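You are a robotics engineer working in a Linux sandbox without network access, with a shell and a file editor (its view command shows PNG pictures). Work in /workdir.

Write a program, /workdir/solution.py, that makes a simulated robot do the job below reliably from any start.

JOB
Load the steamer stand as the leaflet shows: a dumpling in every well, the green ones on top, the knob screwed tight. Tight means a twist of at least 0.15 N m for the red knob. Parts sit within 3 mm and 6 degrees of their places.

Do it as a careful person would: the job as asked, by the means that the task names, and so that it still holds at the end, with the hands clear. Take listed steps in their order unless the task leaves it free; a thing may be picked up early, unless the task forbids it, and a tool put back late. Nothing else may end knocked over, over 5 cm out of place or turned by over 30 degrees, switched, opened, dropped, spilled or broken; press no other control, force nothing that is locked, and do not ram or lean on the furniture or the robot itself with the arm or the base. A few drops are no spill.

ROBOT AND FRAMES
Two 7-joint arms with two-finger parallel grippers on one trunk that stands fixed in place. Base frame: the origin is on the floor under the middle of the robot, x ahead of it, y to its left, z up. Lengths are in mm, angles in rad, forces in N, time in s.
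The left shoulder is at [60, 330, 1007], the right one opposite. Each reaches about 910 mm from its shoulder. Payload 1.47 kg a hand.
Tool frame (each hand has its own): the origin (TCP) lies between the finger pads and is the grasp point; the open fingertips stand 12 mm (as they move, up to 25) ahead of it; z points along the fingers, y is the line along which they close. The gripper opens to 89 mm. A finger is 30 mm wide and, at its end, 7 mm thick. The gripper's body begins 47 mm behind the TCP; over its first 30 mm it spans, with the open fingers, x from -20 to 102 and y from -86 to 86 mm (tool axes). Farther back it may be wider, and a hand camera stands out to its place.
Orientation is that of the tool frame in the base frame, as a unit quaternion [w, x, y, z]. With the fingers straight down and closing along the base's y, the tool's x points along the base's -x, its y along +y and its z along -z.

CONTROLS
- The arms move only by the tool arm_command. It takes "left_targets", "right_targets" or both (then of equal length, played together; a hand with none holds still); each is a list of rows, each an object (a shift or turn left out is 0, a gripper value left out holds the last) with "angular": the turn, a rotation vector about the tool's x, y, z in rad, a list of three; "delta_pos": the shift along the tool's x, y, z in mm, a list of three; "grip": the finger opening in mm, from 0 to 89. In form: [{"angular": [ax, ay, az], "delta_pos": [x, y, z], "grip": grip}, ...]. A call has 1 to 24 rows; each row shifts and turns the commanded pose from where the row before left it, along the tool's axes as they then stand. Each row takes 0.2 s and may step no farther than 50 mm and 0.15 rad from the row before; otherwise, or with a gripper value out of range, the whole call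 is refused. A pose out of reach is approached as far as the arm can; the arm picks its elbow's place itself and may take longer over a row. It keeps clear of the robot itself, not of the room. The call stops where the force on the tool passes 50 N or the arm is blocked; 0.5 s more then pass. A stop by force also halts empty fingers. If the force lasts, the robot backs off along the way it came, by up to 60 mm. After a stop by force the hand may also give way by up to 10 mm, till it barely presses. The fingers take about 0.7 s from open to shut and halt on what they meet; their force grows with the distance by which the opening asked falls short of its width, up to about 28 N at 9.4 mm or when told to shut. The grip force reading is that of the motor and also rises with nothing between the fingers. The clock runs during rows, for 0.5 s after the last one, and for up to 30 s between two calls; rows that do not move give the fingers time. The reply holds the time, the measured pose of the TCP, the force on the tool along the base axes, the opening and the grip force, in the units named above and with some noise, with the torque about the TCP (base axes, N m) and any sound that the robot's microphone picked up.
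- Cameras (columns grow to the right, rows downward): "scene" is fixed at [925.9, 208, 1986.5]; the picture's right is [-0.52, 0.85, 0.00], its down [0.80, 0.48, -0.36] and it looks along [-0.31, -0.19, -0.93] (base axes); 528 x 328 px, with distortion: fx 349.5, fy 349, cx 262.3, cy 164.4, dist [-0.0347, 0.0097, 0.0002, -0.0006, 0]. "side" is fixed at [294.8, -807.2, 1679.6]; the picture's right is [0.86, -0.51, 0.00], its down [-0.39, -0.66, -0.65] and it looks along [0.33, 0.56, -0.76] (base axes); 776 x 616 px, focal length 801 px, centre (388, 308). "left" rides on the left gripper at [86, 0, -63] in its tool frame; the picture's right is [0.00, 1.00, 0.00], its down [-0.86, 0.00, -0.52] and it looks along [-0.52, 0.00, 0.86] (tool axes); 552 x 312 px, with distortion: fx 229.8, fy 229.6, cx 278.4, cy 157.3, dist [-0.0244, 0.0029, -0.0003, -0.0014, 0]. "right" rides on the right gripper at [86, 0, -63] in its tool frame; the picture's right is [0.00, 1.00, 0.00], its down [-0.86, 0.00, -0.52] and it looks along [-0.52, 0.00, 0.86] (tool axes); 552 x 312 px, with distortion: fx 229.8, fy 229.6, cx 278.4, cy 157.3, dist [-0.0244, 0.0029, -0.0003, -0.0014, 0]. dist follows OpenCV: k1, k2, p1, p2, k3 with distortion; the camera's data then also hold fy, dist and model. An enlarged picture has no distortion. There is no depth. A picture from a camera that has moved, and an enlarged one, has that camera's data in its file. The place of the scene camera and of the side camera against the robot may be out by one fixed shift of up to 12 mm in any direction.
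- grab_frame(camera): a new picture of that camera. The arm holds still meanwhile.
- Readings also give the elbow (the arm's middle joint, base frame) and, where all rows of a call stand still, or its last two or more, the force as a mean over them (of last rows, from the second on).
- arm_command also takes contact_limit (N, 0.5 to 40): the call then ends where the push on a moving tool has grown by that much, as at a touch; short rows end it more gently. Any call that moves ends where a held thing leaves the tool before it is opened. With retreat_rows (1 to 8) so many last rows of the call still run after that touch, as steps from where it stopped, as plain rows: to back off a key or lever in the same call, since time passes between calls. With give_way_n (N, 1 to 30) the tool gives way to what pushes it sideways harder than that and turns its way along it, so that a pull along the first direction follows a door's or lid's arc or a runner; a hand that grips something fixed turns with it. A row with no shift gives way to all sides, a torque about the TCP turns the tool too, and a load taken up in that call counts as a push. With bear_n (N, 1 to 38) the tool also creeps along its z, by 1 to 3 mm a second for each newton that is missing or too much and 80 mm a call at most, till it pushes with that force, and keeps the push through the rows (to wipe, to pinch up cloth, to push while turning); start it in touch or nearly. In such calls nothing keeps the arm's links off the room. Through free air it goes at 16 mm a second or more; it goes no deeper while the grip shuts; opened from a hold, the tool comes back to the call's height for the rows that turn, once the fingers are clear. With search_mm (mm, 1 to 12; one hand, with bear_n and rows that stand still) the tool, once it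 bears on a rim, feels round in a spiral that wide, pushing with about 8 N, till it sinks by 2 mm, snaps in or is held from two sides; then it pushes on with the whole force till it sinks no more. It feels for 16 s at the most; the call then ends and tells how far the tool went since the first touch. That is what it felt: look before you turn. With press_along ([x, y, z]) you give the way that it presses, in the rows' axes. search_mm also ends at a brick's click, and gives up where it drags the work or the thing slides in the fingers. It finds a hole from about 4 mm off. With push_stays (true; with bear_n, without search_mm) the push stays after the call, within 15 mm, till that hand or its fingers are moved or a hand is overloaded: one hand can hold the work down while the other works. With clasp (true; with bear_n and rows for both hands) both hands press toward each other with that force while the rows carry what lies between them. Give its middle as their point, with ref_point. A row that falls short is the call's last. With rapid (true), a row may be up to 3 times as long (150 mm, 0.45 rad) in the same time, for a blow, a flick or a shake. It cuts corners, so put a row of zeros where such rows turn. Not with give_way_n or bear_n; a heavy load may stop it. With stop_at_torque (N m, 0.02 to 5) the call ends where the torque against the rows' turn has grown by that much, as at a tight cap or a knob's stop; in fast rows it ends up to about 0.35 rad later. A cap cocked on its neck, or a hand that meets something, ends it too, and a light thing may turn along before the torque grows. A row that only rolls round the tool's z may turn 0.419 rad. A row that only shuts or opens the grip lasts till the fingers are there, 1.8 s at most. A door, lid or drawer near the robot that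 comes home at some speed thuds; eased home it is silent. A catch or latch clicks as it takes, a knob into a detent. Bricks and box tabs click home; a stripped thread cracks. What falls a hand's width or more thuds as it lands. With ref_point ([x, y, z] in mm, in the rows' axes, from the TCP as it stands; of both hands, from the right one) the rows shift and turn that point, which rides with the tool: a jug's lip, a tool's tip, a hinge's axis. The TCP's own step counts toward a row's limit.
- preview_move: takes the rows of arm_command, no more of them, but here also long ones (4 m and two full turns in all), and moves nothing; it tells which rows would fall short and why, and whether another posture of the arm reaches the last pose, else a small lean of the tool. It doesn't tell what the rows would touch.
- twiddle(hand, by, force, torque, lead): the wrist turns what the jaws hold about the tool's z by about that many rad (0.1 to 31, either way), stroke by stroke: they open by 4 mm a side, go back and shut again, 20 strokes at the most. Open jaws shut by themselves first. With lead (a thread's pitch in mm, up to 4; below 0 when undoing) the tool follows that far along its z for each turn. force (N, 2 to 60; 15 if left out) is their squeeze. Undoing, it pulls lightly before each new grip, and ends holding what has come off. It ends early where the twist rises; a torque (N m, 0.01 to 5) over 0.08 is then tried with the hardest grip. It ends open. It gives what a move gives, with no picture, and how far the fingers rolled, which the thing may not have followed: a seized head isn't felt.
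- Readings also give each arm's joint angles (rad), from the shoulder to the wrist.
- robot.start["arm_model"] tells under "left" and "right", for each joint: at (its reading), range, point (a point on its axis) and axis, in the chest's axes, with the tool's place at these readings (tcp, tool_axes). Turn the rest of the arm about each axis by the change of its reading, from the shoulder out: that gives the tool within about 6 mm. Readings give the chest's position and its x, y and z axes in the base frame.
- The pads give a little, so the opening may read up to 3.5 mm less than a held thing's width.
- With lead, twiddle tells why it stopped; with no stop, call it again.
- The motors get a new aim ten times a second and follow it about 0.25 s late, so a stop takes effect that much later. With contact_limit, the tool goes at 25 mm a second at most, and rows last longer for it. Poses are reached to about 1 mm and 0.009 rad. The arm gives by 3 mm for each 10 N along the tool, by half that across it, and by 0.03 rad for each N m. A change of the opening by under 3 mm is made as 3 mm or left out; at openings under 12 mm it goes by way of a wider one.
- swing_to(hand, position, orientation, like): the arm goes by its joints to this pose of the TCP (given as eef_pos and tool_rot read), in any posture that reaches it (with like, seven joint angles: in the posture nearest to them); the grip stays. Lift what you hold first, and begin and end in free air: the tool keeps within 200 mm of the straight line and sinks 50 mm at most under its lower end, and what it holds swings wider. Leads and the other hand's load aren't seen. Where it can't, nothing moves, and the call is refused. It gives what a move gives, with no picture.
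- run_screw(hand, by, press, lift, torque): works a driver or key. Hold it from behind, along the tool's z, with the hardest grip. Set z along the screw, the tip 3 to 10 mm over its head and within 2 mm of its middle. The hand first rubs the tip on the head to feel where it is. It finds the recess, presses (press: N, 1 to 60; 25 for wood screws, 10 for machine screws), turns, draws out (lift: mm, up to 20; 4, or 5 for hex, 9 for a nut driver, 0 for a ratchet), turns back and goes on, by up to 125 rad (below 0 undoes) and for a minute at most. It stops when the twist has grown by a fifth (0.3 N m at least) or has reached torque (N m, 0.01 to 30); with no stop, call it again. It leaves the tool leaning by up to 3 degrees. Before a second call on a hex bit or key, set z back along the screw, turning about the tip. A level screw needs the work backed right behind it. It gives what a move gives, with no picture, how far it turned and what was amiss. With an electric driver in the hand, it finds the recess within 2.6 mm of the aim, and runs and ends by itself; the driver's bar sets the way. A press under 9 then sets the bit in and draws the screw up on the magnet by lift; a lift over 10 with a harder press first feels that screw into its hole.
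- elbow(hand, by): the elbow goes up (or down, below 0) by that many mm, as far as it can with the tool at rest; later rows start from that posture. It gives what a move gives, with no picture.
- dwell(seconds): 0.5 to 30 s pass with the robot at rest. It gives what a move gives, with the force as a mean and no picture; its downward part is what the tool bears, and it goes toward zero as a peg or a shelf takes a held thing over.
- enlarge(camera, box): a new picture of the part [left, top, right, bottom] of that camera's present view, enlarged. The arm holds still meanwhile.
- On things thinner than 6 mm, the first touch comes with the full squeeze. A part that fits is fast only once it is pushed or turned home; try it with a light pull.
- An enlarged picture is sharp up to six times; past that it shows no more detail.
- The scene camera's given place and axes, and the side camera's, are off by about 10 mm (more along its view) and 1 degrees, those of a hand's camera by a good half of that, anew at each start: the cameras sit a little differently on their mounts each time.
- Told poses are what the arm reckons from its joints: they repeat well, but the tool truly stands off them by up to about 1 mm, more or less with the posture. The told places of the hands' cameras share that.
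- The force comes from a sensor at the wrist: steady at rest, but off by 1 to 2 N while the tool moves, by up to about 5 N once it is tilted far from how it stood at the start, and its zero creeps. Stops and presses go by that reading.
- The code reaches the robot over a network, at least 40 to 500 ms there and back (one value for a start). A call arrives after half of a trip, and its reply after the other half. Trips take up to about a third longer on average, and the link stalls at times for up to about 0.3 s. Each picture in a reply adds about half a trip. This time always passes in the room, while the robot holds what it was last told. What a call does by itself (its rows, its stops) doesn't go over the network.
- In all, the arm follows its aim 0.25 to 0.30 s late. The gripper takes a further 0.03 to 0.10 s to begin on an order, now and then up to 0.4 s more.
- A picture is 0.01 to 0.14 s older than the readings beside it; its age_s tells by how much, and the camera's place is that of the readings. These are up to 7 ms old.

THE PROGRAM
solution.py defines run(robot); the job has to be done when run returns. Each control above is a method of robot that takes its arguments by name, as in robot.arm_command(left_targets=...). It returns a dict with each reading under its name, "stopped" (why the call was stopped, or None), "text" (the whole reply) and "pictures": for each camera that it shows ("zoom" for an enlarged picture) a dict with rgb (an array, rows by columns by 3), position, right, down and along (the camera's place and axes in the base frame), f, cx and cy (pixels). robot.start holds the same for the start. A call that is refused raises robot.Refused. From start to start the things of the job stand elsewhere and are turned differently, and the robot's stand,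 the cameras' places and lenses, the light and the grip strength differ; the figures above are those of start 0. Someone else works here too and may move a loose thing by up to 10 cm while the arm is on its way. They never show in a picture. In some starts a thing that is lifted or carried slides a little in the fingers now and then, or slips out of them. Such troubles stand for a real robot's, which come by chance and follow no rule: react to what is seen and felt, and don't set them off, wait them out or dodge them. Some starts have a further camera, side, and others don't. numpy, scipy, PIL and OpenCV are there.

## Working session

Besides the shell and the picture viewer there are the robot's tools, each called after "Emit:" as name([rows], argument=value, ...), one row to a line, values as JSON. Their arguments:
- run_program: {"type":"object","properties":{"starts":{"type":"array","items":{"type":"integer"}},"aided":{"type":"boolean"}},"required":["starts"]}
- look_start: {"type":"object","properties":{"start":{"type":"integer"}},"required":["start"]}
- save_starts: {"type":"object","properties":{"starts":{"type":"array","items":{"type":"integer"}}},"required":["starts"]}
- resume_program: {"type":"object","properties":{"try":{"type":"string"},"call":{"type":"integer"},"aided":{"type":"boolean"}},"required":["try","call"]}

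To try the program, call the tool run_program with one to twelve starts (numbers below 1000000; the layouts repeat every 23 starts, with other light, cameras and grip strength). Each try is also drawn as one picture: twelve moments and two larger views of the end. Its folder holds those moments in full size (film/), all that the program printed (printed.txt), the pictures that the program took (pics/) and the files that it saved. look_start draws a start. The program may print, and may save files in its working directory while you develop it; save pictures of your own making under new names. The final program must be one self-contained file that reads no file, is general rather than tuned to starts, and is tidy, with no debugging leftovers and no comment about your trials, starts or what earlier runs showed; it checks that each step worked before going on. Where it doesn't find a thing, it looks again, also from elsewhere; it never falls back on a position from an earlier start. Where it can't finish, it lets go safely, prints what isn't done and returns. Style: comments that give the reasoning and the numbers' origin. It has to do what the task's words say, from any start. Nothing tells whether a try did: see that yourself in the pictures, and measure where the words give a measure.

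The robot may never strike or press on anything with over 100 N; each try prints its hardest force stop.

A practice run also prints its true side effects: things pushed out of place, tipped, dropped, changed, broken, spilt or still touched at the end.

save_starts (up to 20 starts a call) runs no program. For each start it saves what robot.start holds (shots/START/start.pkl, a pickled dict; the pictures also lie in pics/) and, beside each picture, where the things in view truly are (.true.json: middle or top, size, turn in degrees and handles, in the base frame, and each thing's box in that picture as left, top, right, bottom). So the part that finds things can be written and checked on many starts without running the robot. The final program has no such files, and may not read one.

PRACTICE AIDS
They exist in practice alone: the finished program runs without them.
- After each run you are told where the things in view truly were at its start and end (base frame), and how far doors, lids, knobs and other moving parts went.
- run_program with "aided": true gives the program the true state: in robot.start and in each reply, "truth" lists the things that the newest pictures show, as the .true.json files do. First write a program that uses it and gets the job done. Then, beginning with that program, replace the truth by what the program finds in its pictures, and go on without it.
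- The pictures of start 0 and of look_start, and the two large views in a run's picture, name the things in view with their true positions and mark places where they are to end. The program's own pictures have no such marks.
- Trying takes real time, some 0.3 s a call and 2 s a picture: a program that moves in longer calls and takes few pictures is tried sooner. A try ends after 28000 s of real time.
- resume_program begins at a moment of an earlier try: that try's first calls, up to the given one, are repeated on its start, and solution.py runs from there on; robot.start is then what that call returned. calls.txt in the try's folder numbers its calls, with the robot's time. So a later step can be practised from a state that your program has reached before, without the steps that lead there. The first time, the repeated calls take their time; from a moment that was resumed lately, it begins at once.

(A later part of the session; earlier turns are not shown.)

Emit:
run_program(starts=[1,3,4,5,7,8,10,12,18,21], aided=true)

```text
start 1: the program ran to its end; ended at 1399 s after 739 calls; force stops 0; side effects: none; picture: runs/031_start1/film.png
truly, at the start (base frame, mm): steamer stand middle [578.0, 90.0, 853.0], turned -90.0 degrees; short spacer middle [453.0, 41.0, 780.0], turned -97.0 degrees; steamer plate middle [624.0, 622.0, 777.0], turned -29.0 degrees; wheat dumpling middle [693.0, -170.0, 779.0], turned 88.0 degrees; wheat dumpling middle [559.0, -241.0, 783.0], turned 71.0 degrees; wheat dumpling middle [473.0, 102.0, 783.0], turned 32.0 degrees; wheat dumpling middle [647.0, -347.0, 783.0], turned -16.0 degrees; long spacer middle [577.0, -184.0, 788.0], turned 46.0 degrees; steamer plate middle [516.0, 402.0, 777.0], turned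 -70.0 degrees; wheat dumpling middle [557.0, -308.0, 783.0], turned 71.0 degrees; wheat dumpling middle [491.0, -215.0, 783.0], turned 178.0 degrees; wheat dumpling middle [629.0, -237.0, 783.0], turned -145.0 degrees; wheat dumpling middle [559.0, -96.0, 783.0], turned -101.0 degrees; long spacer middle [603.0, -20.0, 788.0], turned -90.0 degrees; steamer plate middle [600.0, 254.0, 777.0], turned -50.0 degrees; spinach dumpling middle [534.0, -427.0, 774.0], turned 57.0 degrees
truly, at the end (base frame, mm): steamer stand middle [577.0, 90.0, 853.0], turned -96.0 degrees; short spacer middle [577.0, 90.0, 792.0], turned -96.0 degrees; steamer plate middle [577.0, 90.0, 903.0], turned -97.0 degrees; wheat dumpling middle [610.0, 117.0, 867.0], turned -68.0 degrees; wheat dumpling middle [603.0, 56.0, 867.0], turned 95.0 degrees; wheat dumpling middle [610.0, 117.0, 821.0], turned -79.0 degrees; wheat dumpling middle [550.0, 124.0, 867.0], turned 22.0 degrees; long spacer middle [577.0, 90.0, 876.0], turned 56.0 degrees; steamer plate middle [576.0, 90.0, 857.0], turned -96.0 degrees; wheat dumpling middle [543.0, 63.0, 867.0], turned 95.0 degrees; wheat dumpling middle [550.0, 122.0, 821.0], turned -143.0 degrees; wheat dumpling middle [604.0, 57.0, 821.0], turned -121.0 degrees; wheat dumpling middle [544.0, 64.0, 821.0], turned -106.0 degrees; long spacer middle [576.0, 90.0, 830.0], turned -105.0 degrees; steamer plate middle [577.0, 90.0, 811.0], turned -6.0 degrees; spinach dumpling middle [551.0, 124.0, 913.0], turned -14.0 degrees
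The stand is loaded and its knob is tight.
real 2437

start 3: the program ran to its end; ended at 1029 s after 580 calls; force stops 0; side effects: none; picture: runs/031_start3/film.png
truly, at the start (base frame, mm): steamer stand middle [678.0, 90.0, 853.0], turned -90.0 degrees; short spacer middle [774.0, 29.0, 780.0], turned 26.0 degrees; steamer plate middle [678.0, 611.0, 777.0], turned 150.0 degrees; wheat dumpling middle [560.0, -95.0, 783.0], turned 153.0 degrees; wheat dumpling middle [659.0, -241.0, 783.0], turned 71.0 degrees; wheat dumpling middle [562.0, -164.0, 783.0], turned 81.0 degrees; wheat dumpling middle [726.0, -168.0, 783.0], turned 137.0 degrees; long spacer middle [564.0, -20.0, 788.0], turned -56.0 degrees; steamer plate middle [616.0, 402.0, 777.0], turned -70.0 degrees; wheat dumpling middle [657.0, -308.0, 783.0], turned 71.0 degrees; wheat dumpling middle [669.0, -391.0, 779.0], turned 118.0 degrees; wheat dumpling middle [744.0, -253.0, 783.0], turned 18.0 degrees; wheat dumpling middle [659.0, -96.0, 783.0], turned -101.0 degrees; long spacer middle [555.0, 173.0, 788.0], turned -23.0 degrees; steamer plate middle [700.0, 254.0, 777.0], turned -50.0 degrees; spinach dumpling middle [586.0, -270.0, 783.0], turned -105.0 degrees
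truly, at the end (base frame, mm): steamer stand middle [678.0, 89.0, 853.0], turned -90.0 degrees; short spacer middle [677.0, 89.0, 792.0], turned 15.0 degrees; steamer plate middle [678.0, 611.0, 777.0], turned 150.0 degrees; wheat dumpling middle [585.0, -99.0, 783.0], turned 150.0 degrees; wheat dumpling middle [659.0, -241.0, 783.0], turned 71.0 degrees; wheat dumpling middle [707.0, 118.0, 821.0], turned 21.0 degrees; wheat dumpling middle [647.0, 119.0, 821.0], turned 168.0 degrees; long spacer middle [564.0, -20.0, 788.0], turned -56.0 degrees; steamer plate middle [616.0, 402.0, 777.0], turned -70.0 degrees; wheat dumpling middle [657.0, -308.0, 783.0], turned 71.0 degrees; wheat dumpling middle [669.0, -391.0, 779.0], turned 118.0 degrees; wheat dumpling middle [744.0, -253.0, 783.0], turned 18.0 degrees; wheat dumpling middle [647.0, 59.0, 821.0], turned -86.0 degrees; long spacer middle [555.0, 173.0, 788.0], turned -23.0 degrees; steamer plate middle [677.0, 88.0, 811.0], turned -90.0 degrees; spinach dumpling middle [586.0, -270.0, 783.0], turned -105.0 degrees
Not finished: the wheat dumpling could not be put on.
Still to go on: wheat dumpling, long spacer, plate, wheat dumpling, wheat dumpling, wheat dumpling, wheat dumpling, long spacer, plate, green dumpling, green dumpling, green dumpling, green dumpling, short spacer, knob.
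real 1395

start 4: the program ran to its end; ended at 922 s after 507 calls; force stops 0; side effects: none; picture: runs/031_start4/film.png
truly, at the start (base frame, mm): steamer stand middle [678.0, 40.0, 853.0], turned -90.0 degrees; short spacer middle [570.0, 128.0, 780.0], turned 157.0 degrees; steamer plate middle [673.0, 587.0, 777.0], turned 150.0 degrees; wheat dumpling middle [573.0, -135.0, 783.0], turned -103.0 degrees; wheat dumpling middle [659.0, -291.0, 783.0], turned 71.0 degrees; wheat dumpling middle [550.0, -58.0, 783.0], turned -153.0 degrees; wheat dumpling middle [695.0, -479.0, 774.0], turned 16.0 degrees; long spacer middle [551.0, 25.0, 788.0], turned -97.0 degrees; steamer plate middle [616.0, 352.0, 777.0], turned -70.0 degrees; wheat dumpling middle [608.0, -79.0, 783.0], turned 87.0 degrees; wheat dumpling middle [727.0, -216.0, 783.0], turned 164.0 degrees; wheat dumpling middle [598.0, -439.0, 779.0], turned 148.0 degrees; wheat dumpling middle [668.0, -138.0, 783.0], turned 164.0 degrees; long spacer middle [607.0, -204.0, 788.0], turned -145.0 degrees; steamer plate middle [700.0, 204.0, 777.0], turned -50.0 degrees; spinach dumpling middle [731.0, -151.0, 783.0], turned 42.0 degrees
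truly, at the end (base frame, mm): steamer stand middle [679.0, 40.0, 853.0], turned -90.0 degrees; short spacer middle [570.0, 128.0, 780.0], turned 157.0 degrees; steamer plate middle [673.0, 587.0, 777.0], turned 150.0 degrees; wheat dumpling middle [585.0, -131.0, 783.0], turned -104.0 degrees; wheat dumpling middle [593.0, 206.0, 783.0], turned 115.0 degrees; wheat dumpling middle [647.0, 10.0, 821.0], turned -154.0 degrees; wheat dumpling middle [695.0, -479.0, 774.0], turned 16.0 degrees; long spacer middle [551.0, 25.0, 788.0], turned -97.0 degrees; steamer plate middle [616.0, 352.0, 777.0], turned -70.0 degrees; wheat dumpling middle [647.0, 69.0, 821.0], turned 102.0 degrees; wheat dumpling middle [645.0, -85.0, 783.0], turned -180.0 degrees; wheat dumpling middle [598.0, -439.0, 779.0], turned 148.0 degrees; wheat dumpling middle [586.0, -56.0, 783.0], turned 179.0 degrees; long spacer middle [607.0, -204.0, 788.0], turned -145.0 degrees; steamer plate middle [678.0, 40.0, 812.0], turned -90.0 degrees; spinach dumpling middle [731.0, -151.0, 783.0], turned 42.0 degrees
Not finished: the wheat dumpling could not be put on.
Still to go on: wheat dumpling, wheat dumpling, long spacer, plate, wheat dumpling, wheat dumpling, wheat dumpling, wheat dumpling, long spacer, plate, green dumpling, green dumpling, green dumpling, green dumpling, short spacer, knob.
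real 1247

start 5: the program ran to its end; ended at 1351 s after 988 calls; force stops 0; side effects: none; picture: runs/031_start5/film.png
truly, at the start (base frame, mm): steamer stand middle [628.0, -60.0, 853.0], turned -90.0 degrees; short spacer middle [539.0, -203.0, 780.0], turned -77.0 degrees; steamer plate middle [610.0, 458.0, 777.0], turned -165.0 degrees; wheat dumpling middle [672.0, -226.0, 783.0], turned 168.0 degrees; wheat dumpling middle [609.0, -391.0, 783.0], turned 71.0 degrees; wheat dumpling middle [537.0, -251.0, 783.0], turned 104.0 degrees; wheat dumpling middle [722.0, -332.0, 783.0], turned -144.0 degrees; long spacer middle [591.0, -161.0, 788.0], turned 139.0 degrees; steamer plate middle [566.0, 252.0, 777.0], turned -70.0 degrees; wheat dumpling middle [607.0, -458.0, 783.0], turned 71.0 degrees; wheat dumpling middle [540.0, -320.0, 783.0], turned -154.0 degrees; wheat dumpling middle [670.0, -576.0, 774.0], turned 62.0 degrees; wheat dumpling middle [609.0, -246.0, 783.0], turned -101.0 degrees; long spacer middle [510.0, -168.0, 788.0], turned -80.0 degrees; steamer plate middle [650.0, 104.0, 777.0], turned -50.0 degrees; spinach dumpling middle [522.0, -424.0, 783.0], turned -54.0 degrees
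truly, at the end (base frame, mm): steamer stand middle [627.0, -60.0, 853.0], turned -90.0 degrees; short spacer middle [539.0, -203.0, 780.0], turned -77.0 degrees; steamer plate middle [628.0, -60.0, 903.0], turned 180.0 degrees; wheat dumpling middle [659.0, -90.0, 867.0], turned -162.0 degrees; wheat dumpling middle [598.0, -90.0, 821.0], turned 101.0 degrees; wheat dumpling middle [657.0, -90.0, 821.0], turned 134.0 degrees; wheat dumpling middle [598.0, -90.0, 867.0], turned -99.0 degrees; long spacer middle [627.0, -59.0, 830.0], turned -41.0 degrees; steamer plate middle [628.0, -60.0, 857.0], turned -90.0 degrees; wheat dumpling middle [657.0, -30.0, 821.0], turned 55.0 degrees; wheat dumpling middle [597.0, -30.0, 821.0], turned -108.0 degrees; wheat dumpling middle [597.0, -29.0, 867.0], turned -17.0 degrees; wheat dumpling middle [658.0, -30.0, 867.0], turned -71.0 degrees; long spacer middle [628.0, -60.0, 876.0], turned -63.0 degrees; steamer plate middle [627.0, -60.0, 811.0], turned -89.0 degrees; spinach dumpling middle [597.0, -29.0, 913.0], turned -10.0 degrees
Step 3: the fingers missed the wheat dumpling.
Step 5: the wheat dumpling is not in the fingers as it should be.
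Step 19: a short spacer is not where it was.
Step 19: a pose was out of reach.
Step 19: a pose was out of reach.
Step 19: a pose was out of reach.
Step 19: a pose was out of reach.
Step 19: a pose was out of reach.
Step 19: a pose was out of reach.
Step 19: a pose was out of reach.
Step 19: a pose was out of reach.
Step 19: a pose was out of reach.
Step 19: a pose was out of reach.
Step 19: a pose was out of reach.
Not finished: the short spacer could not be put on.
Still to go on: short spacer, knob.
While clearing the right hand away: a pose was out of reach.
real 1955

start 7: the program ran to its end; ended at 1343 s after 840 calls; force stops 0; side effects: none; picture: runs/031_start7/film.png
truly, at the start (base frame, mm): steamer stand middle [628.0, 40.0, 853.0], turned -90.0 degrees; short spacer middle [510.0, 220.0, 780.0], turned -95.0 degrees; steamer plate middle [708.0, 573.0, 777.0], turned 161.0 degrees; wheat dumpling middle [702.0, -117.0, 783.0], turned 171.0 degrees; wheat dumpling middle [662.0, -415.0, 783.0], turned 5.0 degrees; wheat dumpling middle [529.0, -116.0, 783.0], turned -82.0 degrees; wheat dumpling middle [613.0, -296.0, 783.0], turned -89.0 degrees; long spacer middle [722.0, 15.0, 788.0], turned 102.0 degrees; steamer plate middle [566.0, 352.0, 777.0], turned -70.0 degrees; wheat dumpling middle [728.0, -412.0, 783.0], turned -79.0 degrees; wheat dumpling middle [529.0, -198.0, 783.0], turned 97.0 degrees; wheat dumpling middle [700.0, -250.0, 783.0], turned -14.0 degrees; wheat dumpling middle [689.0, -352.0, 783.0], turned 65.0 degrees; long spacer middle [496.0, -69.0, 788.0], turned 117.0 degrees; steamer plate middle [650.0, 204.0, 777.0], turned -50.0 degrees; spinach dumpling middle [608.0, -414.0, 783.0], turned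 -1.0 degrees
truly, at the end (base frame, mm): steamer stand middle [629.0, 39.0, 853.0], turned -90.0 degrees; short spacer middle [629.0, 39.0, 914.0], turned -117.0 degrees; steamer plate middle [629.0, 39.0, 903.0], turned 90.0 degrees; wheat dumpling middle [598.0, 9.0, 821.0], turned 171.0 degrees; wheat dumpling middle [598.0, 69.0, 867.0], turned 5.0 degrees; wheat dumpling middle [598.0, 70.0, 821.0], turned -68.0 degrees; wheat dumpling middle [598.0, 8.0, 867.0], turned -44.0 degrees; long spacer middle [629.0, 40.0, 830.0], turned 66.0 degrees; steamer plate middle [629.0, 39.0, 857.0], turned -90.0 degrees; wheat dumpling middle [658.0, 69.0, 867.0], turned -4.0 degrees; wheat dumpling middle [660.0, 70.0, 821.0], turned 53.0 degrees; wheat dumpling middle [658.0, 10.0, 821.0], turned 32.0 degrees; wheat dumpling middle [660.0, 8.0, 867.0], turned 95.0 degrees; long spacer middle [630.0, 40.0, 876.0], turned 128.0 degrees; steamer plate middle [629.0, 40.0, 811.0], turned -90.0 degrees; spinach dumpling middle [600.0, 69.0, 913.0], turned 59.0 degrees
  return _methods._mean(a, axis=axis, dtype=dtype,
  ret = ret.dtype.type(ret / rcount)
Step 20: a knob is not where it was.
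Step 20: a knob is not where it was.
Step 20: no knob can be reached.
Step 20: no knob can be reached.
Step 20: no knob can be reached.
Step 20: no knob can be reached.
Step 20: no knob can be reached.
Step 20: no knob can be reached.
Step 20: no knob can be reached.
Step 20: no knob can be reached.
Step 20: no knob can be reached.
Step 20: no knob can be reached.
Not finished: the knob could not be put on.
Still to go on: knob.
real 1990

start 8: the program ran to its end; ended at 1318 s after 779 calls; force stops 0; side effects: none; picture: runs/031_start8/film.png
truly, at the start (base frame, mm): steamer stand middle [628.0, -60.0, 853.0], turned -90.0 degrees; short spacer middle [494.0, -191.0, 780.0], turned 178.0 degrees; steamer plate middle [603.0, 461.0, 777.0], turned -23.0 degrees; wheat dumpling middle [639.0, -184.0, 783.0], turned -6.0 degrees; wheat dumpling middle [568.0, -164.0, 783.0], turned -175.0 degrees; wheat dumpling middle [543.0, -230.0, 783.0], turned 91.0 degrees; wheat dumpling middle [679.0, -295.0, 783.0], turned 50.0 degrees; long spacer middle [766.0, -144.0, 769.0], turned 97.0 degrees; steamer plate middle [566.0, 252.0, 777.0], turned -70.0 degrees; wheat dumpling middle [710.0, -503.0, 783.0], turned -50.0 degrees; wheat dumpling middle [540.0, -320.0, 783.0], turned -154.0 degrees; wheat dumpling middle [675.0, -399.0, 783.0], turned -171.0 degrees; wheat dumpling middle [609.0, -246.0, 783.0], turned -101.0 degrees; long spacer middle [495.0, -80.0, 788.0], turned -170.0 degrees; steamer plate middle [650.0, 104.0, 777.0], turned -50.0 degrees; spinach dumpling middle [536.0, -386.0, 783.0], turned -81.0 degrees
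truly, at the end (base frame, mm): steamer stand middle [628.0, -56.0, 853.0], turned -97.0 degrees; short spacer middle [629.0, -56.0, 792.0], turned 179.0 degrees; steamer plate middle [629.0, -57.0, 903.0], turned -99.0 degrees; wheat dumpling middle [595.0, -83.0, 821.0], turned -13.0 degrees; wheat dumpling middle [655.0, -92.0, 821.0], turned -168.0 degrees; wheat dumpling middle [663.0, -30.0, 821.0], turned 53.0 degrees; wheat dumpling middle [654.0, -91.0, 867.0], turned 57.0 degrees; long spacer middle [628.0, -56.0, 876.0], turned -76.0 degrees; steamer plate middle [629.0, -56.0, 857.0], turned -99.0 degrees; wheat dumpling middle [604.0, -22.0, 867.0], turned -13.0 degrees; wheat dumpling middle [664.0, -31.0, 867.0], turned -133.0 degrees; wheat dumpling middle [595.0, -82.0, 867.0], turned -180.0 degrees; wheat dumpling middle [603.0, -22.0, 821.0], turned -94.0 degrees; long spacer middle [629.0, -56.0, 830.0], turned -165.0 degrees; steamer plate middle [629.0, -57.0, 811.0], turned -98.0 degrees; spinach dumpling middle [655.0, -90.0, 913.0], turned -59.0 degrees
Step 13: the fingers met something on the way to the long spacer.
Step 13: the fingers met something on the way to the long spacer.
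The stand is loaded and its knob is tight.
real 2285

start 10: the program ran to its end; ended at 865 s after 577 calls; force stops 0; side effects: none; picture: runs/031_start10/film.png
truly, at the start (base frame, mm): steamer stand middle [678.0, 40.0, 853.0], turned -90.0 degrees; short spacer middle [558.0, 176.0, 780.0], turned 156.0 degrees; steamer plate middle [743.0, 565.0, 777.0], turned 47.0 degrees; wheat dumpling middle [730.0, -151.0, 783.0], turned 73.0 degrees; wheat dumpling middle [659.0, -291.0, 783.0], turned 71.0 degrees; wheat dumpling middle [587.0, -151.0, 783.0], turned 104.0 degrees; wheat dumpling middle [764.0, -258.0, 783.0], turned 31.0 degrees; long spacer middle [546.0, 20.0, 788.0], turned -152.0 degrees; steamer plate middle [616.0, 352.0, 777.0], turned -70.0 degrees; wheat dumpling middle [635.0, -369.0, 783.0], turned -139.0 degrees; wheat dumpling middle [648.0, -110.0, 783.0], turned -83.0 degrees; wheat dumpling middle [753.0, -331.0, 783.0], turned -23.0 degrees; wheat dumpling middle [562.0, -86.0, 783.0], turned -156.0 degrees; long spacer middle [571.0, -214.0, 788.0], turned 47.0 degrees; steamer plate middle [700.0, 204.0, 777.0], turned -50.0 degrees; spinach dumpling middle [556.0, -312.0, 783.0], turned 77.0 degrees
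truly, at the end (base frame, mm): steamer stand middle [676.0, 39.0, 853.0], turned -90.0 degrees; short spacer middle [676.0, 38.0, 792.0], turned 143.0 degrees; steamer plate middle [743.0, 565.0, 777.0], turned 47.0 degrees; wheat dumpling middle [571.0, -70.0, 783.0], turned 88.0 degrees; wheat dumpling middle [571.0, -145.0, 783.0], turned 87.0 degrees; wheat dumpling middle [705.0, 68.0, 821.0], turned 30.0 degrees; wheat dumpling middle [585.0, 155.0, 783.0], turned 60.0 degrees; long spacer middle [546.0, 20.0, 788.0], turned -152.0 degrees; steamer plate middle [616.0, 352.0, 777.0], turned -70.0 degrees; wheat dumpling middle [631.0, -70.0, 783.0], turned -108.0 degrees; wheat dumpling middle [645.0, 68.0, 821.0], turned -83.0 degrees; wheat dumpling middle [585.0, 95.0, 783.0], turned 22.0 degrees; wheat dumpling middle [646.0, 8.0, 821.0], turned -141.0 degrees; long spacer middle [571.0, -214.0, 788.0], turned 47.0 degrees; steamer plate middle [676.0, 38.0, 811.0], turned -90.0 degrees; spinach dumpling middle [556.0, -312.0, 783.0], turned 77.0 degrees
Not finished: the wheat dumpling could not be put on.
Still to go on: wheat dumpling, long spacer, plate, wheat dumpling, wheat dumpling, wheat dumpling, wheat dumpling, long spacer, plate, green dumpling, green dumpling, green dumpling, green dumpling, short spacer, knob.
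real 1258

start 12: the program ran to its end; ended at 1518 s after 945 calls; force stops 0; side effects: none; picture: runs/031_start12/film.png
truly, at the start (base frame, mm): steamer stand middle [578.0, -10.0, 853.0], turned -90.0 degrees; short spacer middle [514.0, -118.0, 780.0], turned -106.0 degrees; steamer plate middle [600.0, 450.0, 777.0], turned -90.0 degrees; wheat dumpling middle [465.0, -409.0, 783.0], turned 167.0 degrees; wheat dumpling middle [522.0, -489.0, 779.0], turned 173.0 degrees; wheat dumpling middle [450.0, -250.0, 783.0], turned 66.0 degrees; wheat dumpling middle [650.0, -467.0, 783.0], turned -79.0 degrees; long spacer middle [467.0, 147.0, 788.0], turned 173.0 degrees; steamer plate middle [516.0, 302.0, 777.0], turned -70.0 degrees; wheat dumpling middle [627.0, -244.0, 783.0], turned 30.0 degrees; wheat dumpling middle [694.0, -349.0, 778.0], turned 94.0 degrees; wheat dumpling middle [481.0, -169.0, 783.0], turned 120.0 degrees; wheat dumpling middle [545.0, -194.0, 783.0], turned 168.0 degrees; long spacer middle [594.0, -338.0, 788.0], turned 77.0 degrees; steamer plate middle [600.0, 154.0, 777.0], turned -50.0 degrees; spinach dumpling middle [486.0, -336.0, 783.0], turned -81.0 degrees
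truly, at the end (base frame, mm): steamer stand middle [577.0, -12.0, 853.0], turned -98.0 degrees; short spacer middle [577.0, -12.0, 792.0], turned -94.0 degrees; steamer plate middle [578.0, -12.0, 903.0], turned 172.0 degrees; wheat dumpling middle [544.0, -39.0, 821.0], turned -156.0 degrees; wheat dumpling middle [552.0, 22.0, 867.0], turned -7.0 degrees; wheat dumpling middle [612.0, 14.0, 821.0], turned 27.0 degrees; wheat dumpling middle [603.0, -47.0, 867.0], turned -28.0 degrees; long spacer middle [577.0, -12.0, 830.0], turned 148.0 degrees; steamer plate middle [577.0, -12.0, 857.0], turned -98.0 degrees; wheat dumpling middle [552.0, 21.0, 821.0], turned 51.0 degrees; wheat dumpling middle [544.0, -38.0, 867.0], turned 179.0 degrees; wheat dumpling middle [611.0, 13.0, 867.0], turned 144.0 degrees; wheat dumpling middle [603.0, -46.0, 821.0], turned 175.0 degrees; long spacer middle [578.0, -12.0, 876.0], turned 104.0 degrees; steamer plate middle [578.0, -12.0, 811.0], turned -98.0 degrees; spinach dumpling middle [544.0, -38.0, 913.0], turned -61.0 degrees
Step 4: a wheat dumpling is not where it was.
Step 12: the wheat dumpling is not in the fingers as it should be.
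The stand is loaded and its knob is tight.
real 2503

start 18: the program ran to its end; ended at 1769 s after 976 calls; force stops 0; side effects: none; picture: runs/031_start18/film.png
truly, at the start (base frame, mm): steamer stand middle [622.0, 47.0, 853.0], turned -90.0 degrees; short spacer middle [627.0, -47.0, 780.0], turned 164.0 degrees; steamer plate middle [594.0, 546.0, 777.0], turned -179.0 degrees; wheat dumpling middle [780.0, -14.0, 774.0], turned -24.0 degrees; wheat dumpling middle [737.0, -183.0, 778.0], turned -8.0 degrees; wheat dumpling middle [531.0, -144.0, 783.0], turned 104.0 degrees; wheat dumpling middle [670.0, -211.0, 783.0], turned 137.0 degrees; long spacer middle [594.0, -339.0, 788.0], turned 99.0 degrees; steamer plate middle [559.0, 359.0, 777.0], turned -70.0 degrees; wheat dumpling middle [597.0, -395.0, 783.0], turned -62.0 degrees; wheat dumpling middle [534.0, -213.0, 783.0], turned -154.0 degrees; wheat dumpling middle [673.0, -280.0, 783.0], turned -145.0 degrees; wheat dumpling middle [639.0, -120.0, 783.0], turned 156.0 degrees; long spacer middle [594.0, -269.0, 788.0], turned 155.0 degrees; steamer plate middle [643.0, 211.0, 777.0], turned -50.0 degrees; spinach dumpling middle [528.0, -426.0, 778.0], turned -96.0 degrees
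truly, at the end (base frame, mm): steamer stand middle [622.0, 49.0, 853.0], turned -102.0 degrees; short spacer middle [622.0, 49.0, 792.0], turned 164.0 degrees; steamer plate middle [622.0, 49.0, 903.0], turned 167.0 degrees; wheat dumpling middle [599.0, 85.0, 867.0], turned 1.0 degrees; wheat dumpling middle [659.0, 72.0, 867.0], turned -9.0 degrees; wheat dumpling middle [585.0, 26.0, 821.0], turned 122.0 degrees; wheat dumpling middle [645.0, 13.0, 867.0], turned 142.0 degrees; long spacer middle [622.0, 49.0, 876.0], turned 116.0 degrees; steamer plate middle [622.0, 49.0, 857.0], turned -103.0 degrees; wheat dumpling middle [586.0, 26.0, 867.0], turned -44.0 degrees; wheat dumpling middle [599.0, 86.0, 821.0], turned -120.0 degrees; wheat dumpling middle [645.0, 13.0, 821.0], turned -127.0 degrees; wheat dumpling middle [658.0, 73.0, 821.0], turned 55.0 degrees; long spacer middle [622.0, 49.0, 830.0], turned 176.0 degrees; steamer plate middle [621.0, 50.0, 811.0], turned -102.0 degrees; spinach dumpling middle [599.0, 85.0, 913.0], turned -60.0 degrees
Step 5: the fingers missed the wheat dumpling.
The stand is loaded and its knob is tight.
real 2833

start 21: the program ran to its end; ended at 1006 s after 544 calls; force stops 0; side effects: none; picture: runs/031_start21/film.png
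truly, at the start (base frame, mm): steamer stand middle [678.0, 40.0, 853.0], turned -90.0 degrees; short spacer middle [555.0, 59.0, 780.0], turned -133.0 degrees; steamer plate middle [643.0, 582.0, 777.0], turned 166.0 degrees; wheat dumpling middle [577.0, -211.0, 783.0], turned -140.0 degrees; wheat dumpling middle [659.0, -291.0, 783.0], turned 71.0 degrees; wheat dumpling middle [557.0, 141.0, 783.0], turned 149.0 degrees; wheat dumpling middle [792.0, -164.0, 779.0], turned -71.0 degrees; long spacer middle [663.0, -50.0, 788.0], turned 26.0 degrees; steamer plate middle [616.0, 352.0, 777.0], turned -70.0 degrees; wheat dumpling middle [721.0, -66.0, 783.0], turned 50.0 degrees; wheat dumpling middle [555.0, -55.0, 783.0], turned -121.0 degrees; wheat dumpling middle [571.0, -479.0, 774.0], turned 102.0 degrees; wheat dumpling middle [725.0, -178.0, 783.0], turned 178.0 degrees; long spacer middle [596.0, -108.0, 788.0], turned -119.0 degrees; steamer plate middle [700.0, 204.0, 777.0], turned -50.0 degrees; spinach dumpling middle [549.0, -284.0, 783.0], turned -64.0 degrees
truly, at the end (base frame, mm): steamer stand middle [678.0, 40.0, 853.0], turned -90.0 degrees; short spacer middle [678.0, 41.0, 792.0], turned -108.0 degrees; steamer plate middle [643.0, 582.0, 777.0], turned 166.0 degrees; wheat dumpling middle [585.0, -175.0, 783.0], turned -139.0 degrees; wheat dumpling middle [644.0, -99.0, 783.0], turned 85.0 degrees; wheat dumpling middle [585.0, -40.0, 783.0], turned 136.0 degrees; wheat dumpling middle [792.0, -164.0, 779.0], turned -70.0 degrees; long spacer middle [663.0, -50.0, 788.0], turned 26.0 degrees; steamer plate middle [616.0, 352.0, 777.0], turned -70.0 degrees; wheat dumpling middle [646.0, 11.0, 821.0], turned 125.0 degrees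; wheat dumpling middle [648.0, 71.0, 821.0], turned -91.0 degrees; wheat dumpling middle [571.0, -479.0, 774.0], turned 102.0 degrees; wheat dumpling middle [585.0, 153.0, 783.0], turned -147.0 degrees; long spacer middle [596.0, -108.0, 788.0], turned -119.0 degrees; steamer plate middle [678.0, 41.0, 812.0], turned -91.0 degrees; spinach dumpling middle [549.0, -284.0, 783.0], turned -64.0 degrees
Not finished: the wheat dumpling could not be put on.
Still to go on: wheat dumpling, wheat dumpling, long spacer, plate, wheat dumpling, wheat dumpling, wheat dumpling, wheat dumpling, long spacer, plate, green dumpling, green dumpling, green dumpling, green dumpling, short spacer, knob.
real 1379
```

```bash
cd /workdir; sort -k3 -n tmp/mem.txt | grep Mem | tail -1; pkill -f "sleep 120"; grep -h "^[0-9]* [a-z]\|!!!" runs/031_start3/dbg.txt | cut -c1-210 | head -12; echo; grep -h "^[0-9]* [a-z]\|!!!" runs/031_start4/dbg.txt | cut -c1-210 | head -8; echo; grep -h "twiddle\|probe\|knob on" runs/031_start{1,8,12,18}/dbg.txt | cut -c1-260; echo; cat runs/031_*/dbg.txt | grep "^  grip 3[0-9]\|^  grip 2[5-9]" | awk '{print $2}' | sort -n | uniq -c | awk '{printf "%s:%s ", $2, $1}'
```

```text
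Mem:            3984        2985         856          13         379         999
1 short spacer left [775.  29. 780.] tilt 0 pitch 40 [ 5.  0. 25.] final mark -2.5 clock 77.9 plan 1.9
2 plate left [701. 253. 780.] tilt 1 pitch 0 [  0.  -72.   24.6] final mark -0.1 clock 182.3 plan 0.0
3 wheat dumpling right [661. -97. 784.] tilt 0 pitch -10 [-5.   0.  24.4] final mark -1.9 clock 117.9 plan 1.3
4 wheat dumpling right [ 728. -169.  783.] tilt 0 pitch 28 [10.   0.  24.4] final mark -5.1 clock 276.2 plan 1.9
5 wheat dumpling left [ 560. -170.  784.] tilt 0 pitch -10 [-5.   0.  24.4] final mark -2.5 clock 240.9 plan 2.2
6 wheat dumpling right [561. -95. 784.] tilt 0 pitch 0 [ 0.   0.  24.4] ('aside', array([ 585., -100.,  784.]), 0) mark -2.3 clock 390.3 plan 27.2
6 wheat dumpling right [ 586. -100.  784.] tilt 0 pitch 0 [ 0.   0.  24.4] ('aside', array([ 585., -100.,  784.]), 0) mark -2.3 clock 445.2 plan 21.7
6 wheat dumpling right [ 585. -100.  784.] tilt 0 pitch 0 [ 0.   0.  24.4] ('aside', array([ 585., -100.,  784.]), 0) mark -2.3 clock 499.5 plan 22.6
6 wheat dumpling right [ 585. -101.  784.] tilt 0 pitch 0 [ 0.   0.  24.4] ('aside', array([ 585., -100.,  784.]), 0) mark -2.3 clock 556.4 plan 22.3
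6 wheat dumpling right [586. -99. 784.] tilt 0 pitch 0 [ 0.   0.  24.4] ('aside', array([ 585., -100.,  784.]), 0) mark -2.3 clock 616.0 plan 22.9
6 wheat dumpling right [ 585. -100.  784.] tilt 0 pitch 0 [ 0.   0.  24.4] ('aside', array([ 585., -100.,  784.]), 0) mark -2.3 clock 672.7 plan 19.8
6 wheat dumpling right [ 586. -100.  784.] tilt 0 pitch 0 [ 0.   0.  24.4] ('aside', array([ 585., -100.,  784.]), 0) mark -2.3 clock 723.9 plan 18.7

1 short spacer right [768.  18. 780.] tilt 0 pitch 40 [ 5.  0. 25.] final mark -2.8 clock 118.3 plan 1.4
2 plate left [699. 203. 779.] tilt 0 pitch 0 [  0.  -72.   24.6] final mark -0.1 clock 78.1 plan 0.0
3 wheat dumpling left [608. -79. 784.] tilt 0 pitch -10 [-5.   0.  24.4] final mark -1.9 clock 237.8 plan 1.4
4 wheat dumpling left [549. -58. 784.] tilt 0 pitch -10 [-5.   0.  24.4] final mark -1.9 clock 271.9 plan 1.0
5 wheat dumpling right [ 667. -138.  784.] tilt 0 pitch 0 [ 0.   0.  24.4] ('aside', array([585., -55., 784.]), 0) mark -1.9 clock 186.8 plan 7.7
5 wheat dumpling right [ 572. -135.  784.] tilt 0 pitch 0 [ 0.   0.  24.4] ('aside', array([ 585., -130.,  784.]), 0) mark -3.9 clock 362.4 plan 5.7
5 wheat dumpling right [ 726. -216.  784.] tilt 0 pitch 0 [ 0.   0.  24.4] ('aside', array([645., -85., 784.]), 0) mark -5.1 clock 399.5 plan 4.0
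5 wheat dumpling right [ 659. -290.  784.] tilt 0 pitch 0 [ 0.   0.  24.4] ('aside', array([585., 200., 788.]), 28) mark -6.2 clock 433.4 plan 2.0

  knob on [ 0.17  0.33 -5.78] [ 1.9 -1.1  0.1]
  twiddle None [-0.33  1.13 -7.58] 46.7 ['clock: 1279.3', 'fingers rolled: 17.453', 'strokes: 7']
  twiddle None [ -0.53   1.23 -14.68] 47.4 ['clock: 1344.2', 'fingers rolled: 15.708', 'strokes: 6']
  twiddle the twist at the wrist rose to the torque asked for [ -0.03   0.73 -11.88] 46.7 ['clock: 1380.9', 'fingers rolled: 4.485', 'strokes: 4', 'stopped: the twist at the wrist rose to the torque asked for']
  probe [np.float64(-0.03), np.float64(-0.04), -12, (1.2, 0.19), (2.8, 0.2), (4.0, 0.21), (5.6, 0.23), (7.3, 0.23), (8.4, 0.23), (10.2, 0.22)]
  knob on [-0.3   0.24 -6.16] [ 0.7 -0.1  0. ]
  twiddle None [-2.   -0.26 -6.66] 46.3 ['clock: 1200.8', 'fingers rolled: 18.151', 'strokes: 7']
  twiddle None [ -2.     0.34 -13.16] 47.3 ['clock: 1265.0', 'fingers rolled: 15.708', 'strokes: 6']
  twiddle the twist at the wrist rose to the torque asked for [ -1.9    0.34 -11.26] 46.3 ['clock: 1302.7', 'fingers rolled: 3.595', 'strokes: 4', 'stopped: the twist at the wrist rose to the torque asked for']
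  probe [np.float64(-0.02), np.float64(0.0), -21, (1.0, 0.25), (2.7, 0.24), (3.9, 0.26), (5.5, 0.24), (7.3, 0.22), (8.4, 0.24), (10.1, 0.22)]
  knob on [-0.34 -0.12 -5.38] [ 0.1 -0.3 -0.3]
  twiddle None [-0.64  0.08 -6.58] 46.8 ['clock: 1399.7', 'fingers rolled: 16.755', 'strokes: 6']
  twiddle None [ -0.54   0.38 -14.28] 47.1 ['clock: 1464.8', 'fingers rolled: 15.882', 'strokes: 6']
  twiddle the twist at the wrist rose to the torque asked for [ -0.54  -0.22 -12.88] 45.9 ['clock: 1501.9', 'fingers rolled: 4.957', 'strokes: 4', 'stopped: the twist at the wrist rose to the torque asked for']
  probe [np.float64(-0.01), np.float64(-0.02), 44, (1.0, 0.21), (2.2, 0.24), (4.0, 0.25), (5.4, 0.26), (6.8, 0.25), (8.4, 0.24), (9.7, 0.29)]
  knob on [ 0.    0.13 -5.92] [ 0.5 -0.5  0.1]
  twiddle None [ 1.3   1.23 -6.12] 46.8 ['clock: 1648.5', 'fingers rolled: 16.93', 'strokes: 6']
  twiddle None [ -0.1    1.23 -15.62] 46.8 ['clock: 1714.9', 'fingers rolled: 15.882', 'strokes: 6']
  twiddle the twist at the wrist rose to the torque asked for [  1.9    1.83 -11.02] 46.8 ['clock: 1752.1', 'fingers rolled: 4.922', 'strokes: 4', 'stopped: the twist at the wrist rose to the torque asked for']
  probe [np.float64(-0.01), np.float64(0.04), -43, (1.0, 0.23), (2.7, 0.27), (4.3, 0.28), (5.7, 0.28), (7.2, 0.3), (8.8, 0.22), (10.3, 0.3)]

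31.2:4 31.4:1 31.6:1 31.7:1 32.0:1 32.4:1 32.5:1 32.7:1 33.2:1 33.5:4 33.6:3 33.9:2 34.0:2 34.1:3 34.3:7 34.4:4 34.5:5 34.6:9 34.7:24 34.8:26 34.9:1 35.1:6 35.2:27 35.3:4 35.5:3 35.6:5 36.0:2 36.4:1 36.8:1 36.9:1 37.5:1 
```

```bash
cd /workdir && grep -v "lead\|settle" runs/031_start5/dbg.txt | grep -A14 "^19 " | head -30 | cut -c1-330; echo ......; grep -B8 -A3 "Step 3\|Step 5" runs/031_start5/dbg.txt | grep -v settle | cut -c1-200;  echo ......; grep -B6 -A3 "Step 5" runs/031_start18/dbg.txt | grep -v settle| cut -c1-200; echo ......; grep -B6 -A3 "Step 12" runs/031_start12/dbg.txt | grep -v settle| cut -c1-200
```

```text
19 short spacer right [ 539. -203.  780.] tilt 0 pitch 0 [ 0.  0. 25.] final mark -1.3 clock 1221.9 plan 0.3
  hover [0.42 0.07 0.02] 0.0 <[ 0.13 -0.19  0.02] 0 -77.0>
!!! Step 19: a short spacer is not where it was.
   !! right None ['right hand out of reach, approached as far as the arm can: row 12 (row 12: joint 6, 7 at its end (1 is at the shoulder); short by 48.0 mm and 0.07 rad'] [ 566.3 -505.8 1023.5] [-1.2 -0.9 -0.4]
   !! right None ['right hand out of reach, approached as far as the arm can: row 1 (row 1: joint 6, 7 at its end (1 is at the shoulder); short by 44.0 mm and 0.0 rad)'] [ 565.8 -504.3 1027.6] [-0.9 -0.6 -0.3]
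!!! Step 19: a pose was out of reach.
   !! right None ['right hand out of reach, approached as far as the arm can: row 1 (row 1: joint 6, 7 at its end (1 is at the shoulder); short by 46.0 mm and 0.07 rad)'] [ 565.  -507.  1027.3] [-0.9 -0.7 -0.3]
   !! right None ['right hand out of reach, approached as far as the arm can: row 1 (row 1: joint 6, 7 at its end (1 is at the shoulder); short by 43.0 mm and 0.0 rad)'] [ 563.8 -506.7 1030.1] [-1.1 -0.6 -0.4]
!!! Step 19: a pose was out of reach.
   !! right None ['right hand out of reach, approached as far as the arm can: row 1 (row 1: joint 6, 7 at its end (1 is at the shoulder); short by 44.0 mm and 0.07 rad)'] [ 562.9 -508.4 1030.4] [-0.7 -0.8 -0.2]
   !! right None ['right hand out of reach, approached as far as the arm can: row 1 (row 1: joint 6, 7 at its end (1 is at the shoulder); short by 41.0 mm and 0.0 rad)'] [ 561.8 -508.1 1033.4] [-0.8 -0.7 -0.2]
!!! Step 19: a pose was out of reach.
   !! right None ['right hand out of reach, approached as far as the arm can: row 1 (row 1: joint 6, 7 at its end (1 is at the shoulder); short by 44.0 mm and 0.07 rad)'] [ 561.1 -510.5 1032.9] [-1.  -0.9 -0.4]
   !! right None ['right hand out of reach, approached as far as the arm can: row 1 (row 1: joint 6, 7 at its end (1 is at the shoulder); short by 40.0 mm and 0.0 rad)'] [ 559.9 -510.  1036. ] [-0.9 -0.6 -0.4]
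!!! Step 19: a pose was out of reach.
......
   !! right stopped in row 4 (right hand): the force on the tool changed by as much as was asked; the commanded pose now l [] [555.6 -60.  949.1] [ 0.5 -0.1 -1.9]
  down [ 0.41 -1.05  0.99] [ 0.4  0.3 -1. ]
  seated [ 0.18 -0.84  0.34] 18 tilt 0.2 yaw 45.2 <[-0.26 -0.61  0.84] 0 -90.0>
3 wheat dumpling right [ 673. -227.  784.] tilt 0 pitch -10 [-5.   0.  24.4] final mark -1.4 clock 192.0 plan 0.8
  hover [-0.39  0.32  0.  ] 0.77 <[ 0.16 -0.42  0.5 ] 0 168.0>
  grip 34.1 0.1 err [ 0.31  0.26 -0.5 ]
  held [-4.82 -0.02 18.69] moved [-0.53 -0.02 -0.75] turn [0.47 0.09 0.08] 0.18 34.1 
!!! Step 3: the fingers missed the wheat dumpling.
survey [627.71 -60.69 775.  ] 20 [('wheat', [0.93, 0.93, 0.96, 0.8, 0.85, 0.86, 0.92, 0.88]), ('green', [0.98, 0.98, 0.93, 0.82]), ('short', [0.95]), ('long ', [0.95, 0.93]), ('knob', [0.96]), ('plate
3 wheat dumpling right [ 537. -252.  784.] tilt 0 pitch -10 [-5.   0.  24.4] final mark -1.4 clock 274.7 plan 1.3
  hover [0.69 0.27 0.  ] 0.83 <[ 0.96 -0.45  0.5 ] 0 104.0>
--
  placed [0.97 0.09 0.  ] 0.84 <[ 0.27 -0.31  0.57] 0 -109.0>
5 wheat dumpling right [ 722. -332.  784.] tilt 0 pitch -10 [-5.   0.  24.4] final mark -1.9 clock 345.4 plan 0.8
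  hover [-0.28 -0.28  0.  ] 0.9 <[-0.14 -0.47  0.5 ] 0 -144.0>
  grip 34.7 4.8 err [ 0.24 -0.68  0.2 ]
   !! right stopped in row 1 (right hand): the held thing left the tool; the commanded pose is now the measured one [] [ 722.6 -332.8  812.4] [ 0.4 -0.4 -0.7]
  held [-1.91  0.   25.48] moved [2.2  0.   5.29] turn [-0.12  1.71 -0.02] 0.55 33.5 <[1.75 1.42 3.96] 0 -144.0>
  held [-3.97 -0.03 20.81] moved [ 0.15 -0.03  0.62] turn [0.48 0.59 0.08] 0.3 33.5 
!!! Step 5: the wheat dumpling is not in the fingers as it should be.
  held [-4.84 -0.   19.97] moved [-0.73 -0.   -0.22] turn [0.34 0.17 0.06] 0.3 33.5 
survey [627.77 -60.71 775.  ] 20 [('wheat', [0.96, 0.93, 0.86, 0.93, 0.85, 0.84]), ('green', [0.98, 0.93, 0.82, 0.98]), ('short', [0.95]), ('long ', [0.95, 0.93]), ('knob', [0.96]), ('plate', [62.0, 8
5 wheat dumpling right [ 610. -392.  784.] tilt 0 pitch -10 [-5.   0.  24.4] final mark -1.9 clock 447.0 plan 0.5
......
  placed [0.66 0.02 0.  ] 0.88 <[ 0.71 -0.34  0.3 ] 0 134.0>
5 wheat dumpling right [ 671. -211.  784.] tilt 0 pitch -10 [-5.   0.  24.4] final mark -1.9 clock 177.0 plan 1.0
  hover [-0.58  0.15  0.  ] 0.88 <[ 0.56 -0.16  0.5 ] 0 137.0>
  grip 33.6 0.0 err [-0.46  0.15 -0.3 ]
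  held [-7.77 -0.03 15.94] moved [-3.84 -0.03 -3.78] turn [-0.13  0.37 -0.02] 0.21 33.6 
!!! Step 5: the fingers missed the wheat dumpling.
survey [620.79  49.2  775.  ] 20 [('wheat', [0.92, 0.83, 0.91, 0.87, 0.86, 0.83]), ('green', [0.98, 0.98, 0.87, 0.89]), ('short', [0.86]), ('long ', [0.88, 0.88]), ('knob', [0.94]), ('plate', [64.0, 9
5 wheat dumpling right [ 535. -213.  784.] tilt 0 pitch -10 [-5.   0.  24.4] final mark -1.9 clock 408.4 plan 0.8
  hover [-0.44 -0.31  0.  ] 0.81 <[ 0.5  -0.41  0.5 ] 0 -154.0>
......
  placed [0.67 0.26 0.  ] 0.75 <[1.04 0.04 0.04] 0 -172.0>
12 wheat dumpling right [ 522. -490.  779.] tilt 72 pitch 28 [ 0.   0.  24.4] ('aside', array([ 480., -130.,  784.]), 0) mark -1.9 clock 720.1 plan 0.8
  hover [-0.04  0.35  0.  ] 0.78 <[ 0.28 -1.13 -0.45] 70 173.0>
  grip 34.8 2.3 err [-0.23  0.45 -1.04]
  held [-2.36  0.02 19.84] moved [-0.73  0.02  0.49] turn [-0.68  0.83  0.36] 0.39 34.5 <[ 0.78 -0.5   0.76] 6 -164.0>
!!! Step 12: the wheat dumpling is not in the fingers as it should be.
  held [-2.28  0.02 20.17] moved [-0.66  0.02  0.81] turn [-0.43 -0.23  0.23] 0.53 34.5 <[-0.81  1.39  0.03] 5 -14.0>
   !! right stopped in row 8 (right hand): the held thing left the tool; the commanded pose is now the measured one [] [ 482.8 -141.2  801.9] [ 0.  -0.5 -0.5]
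```

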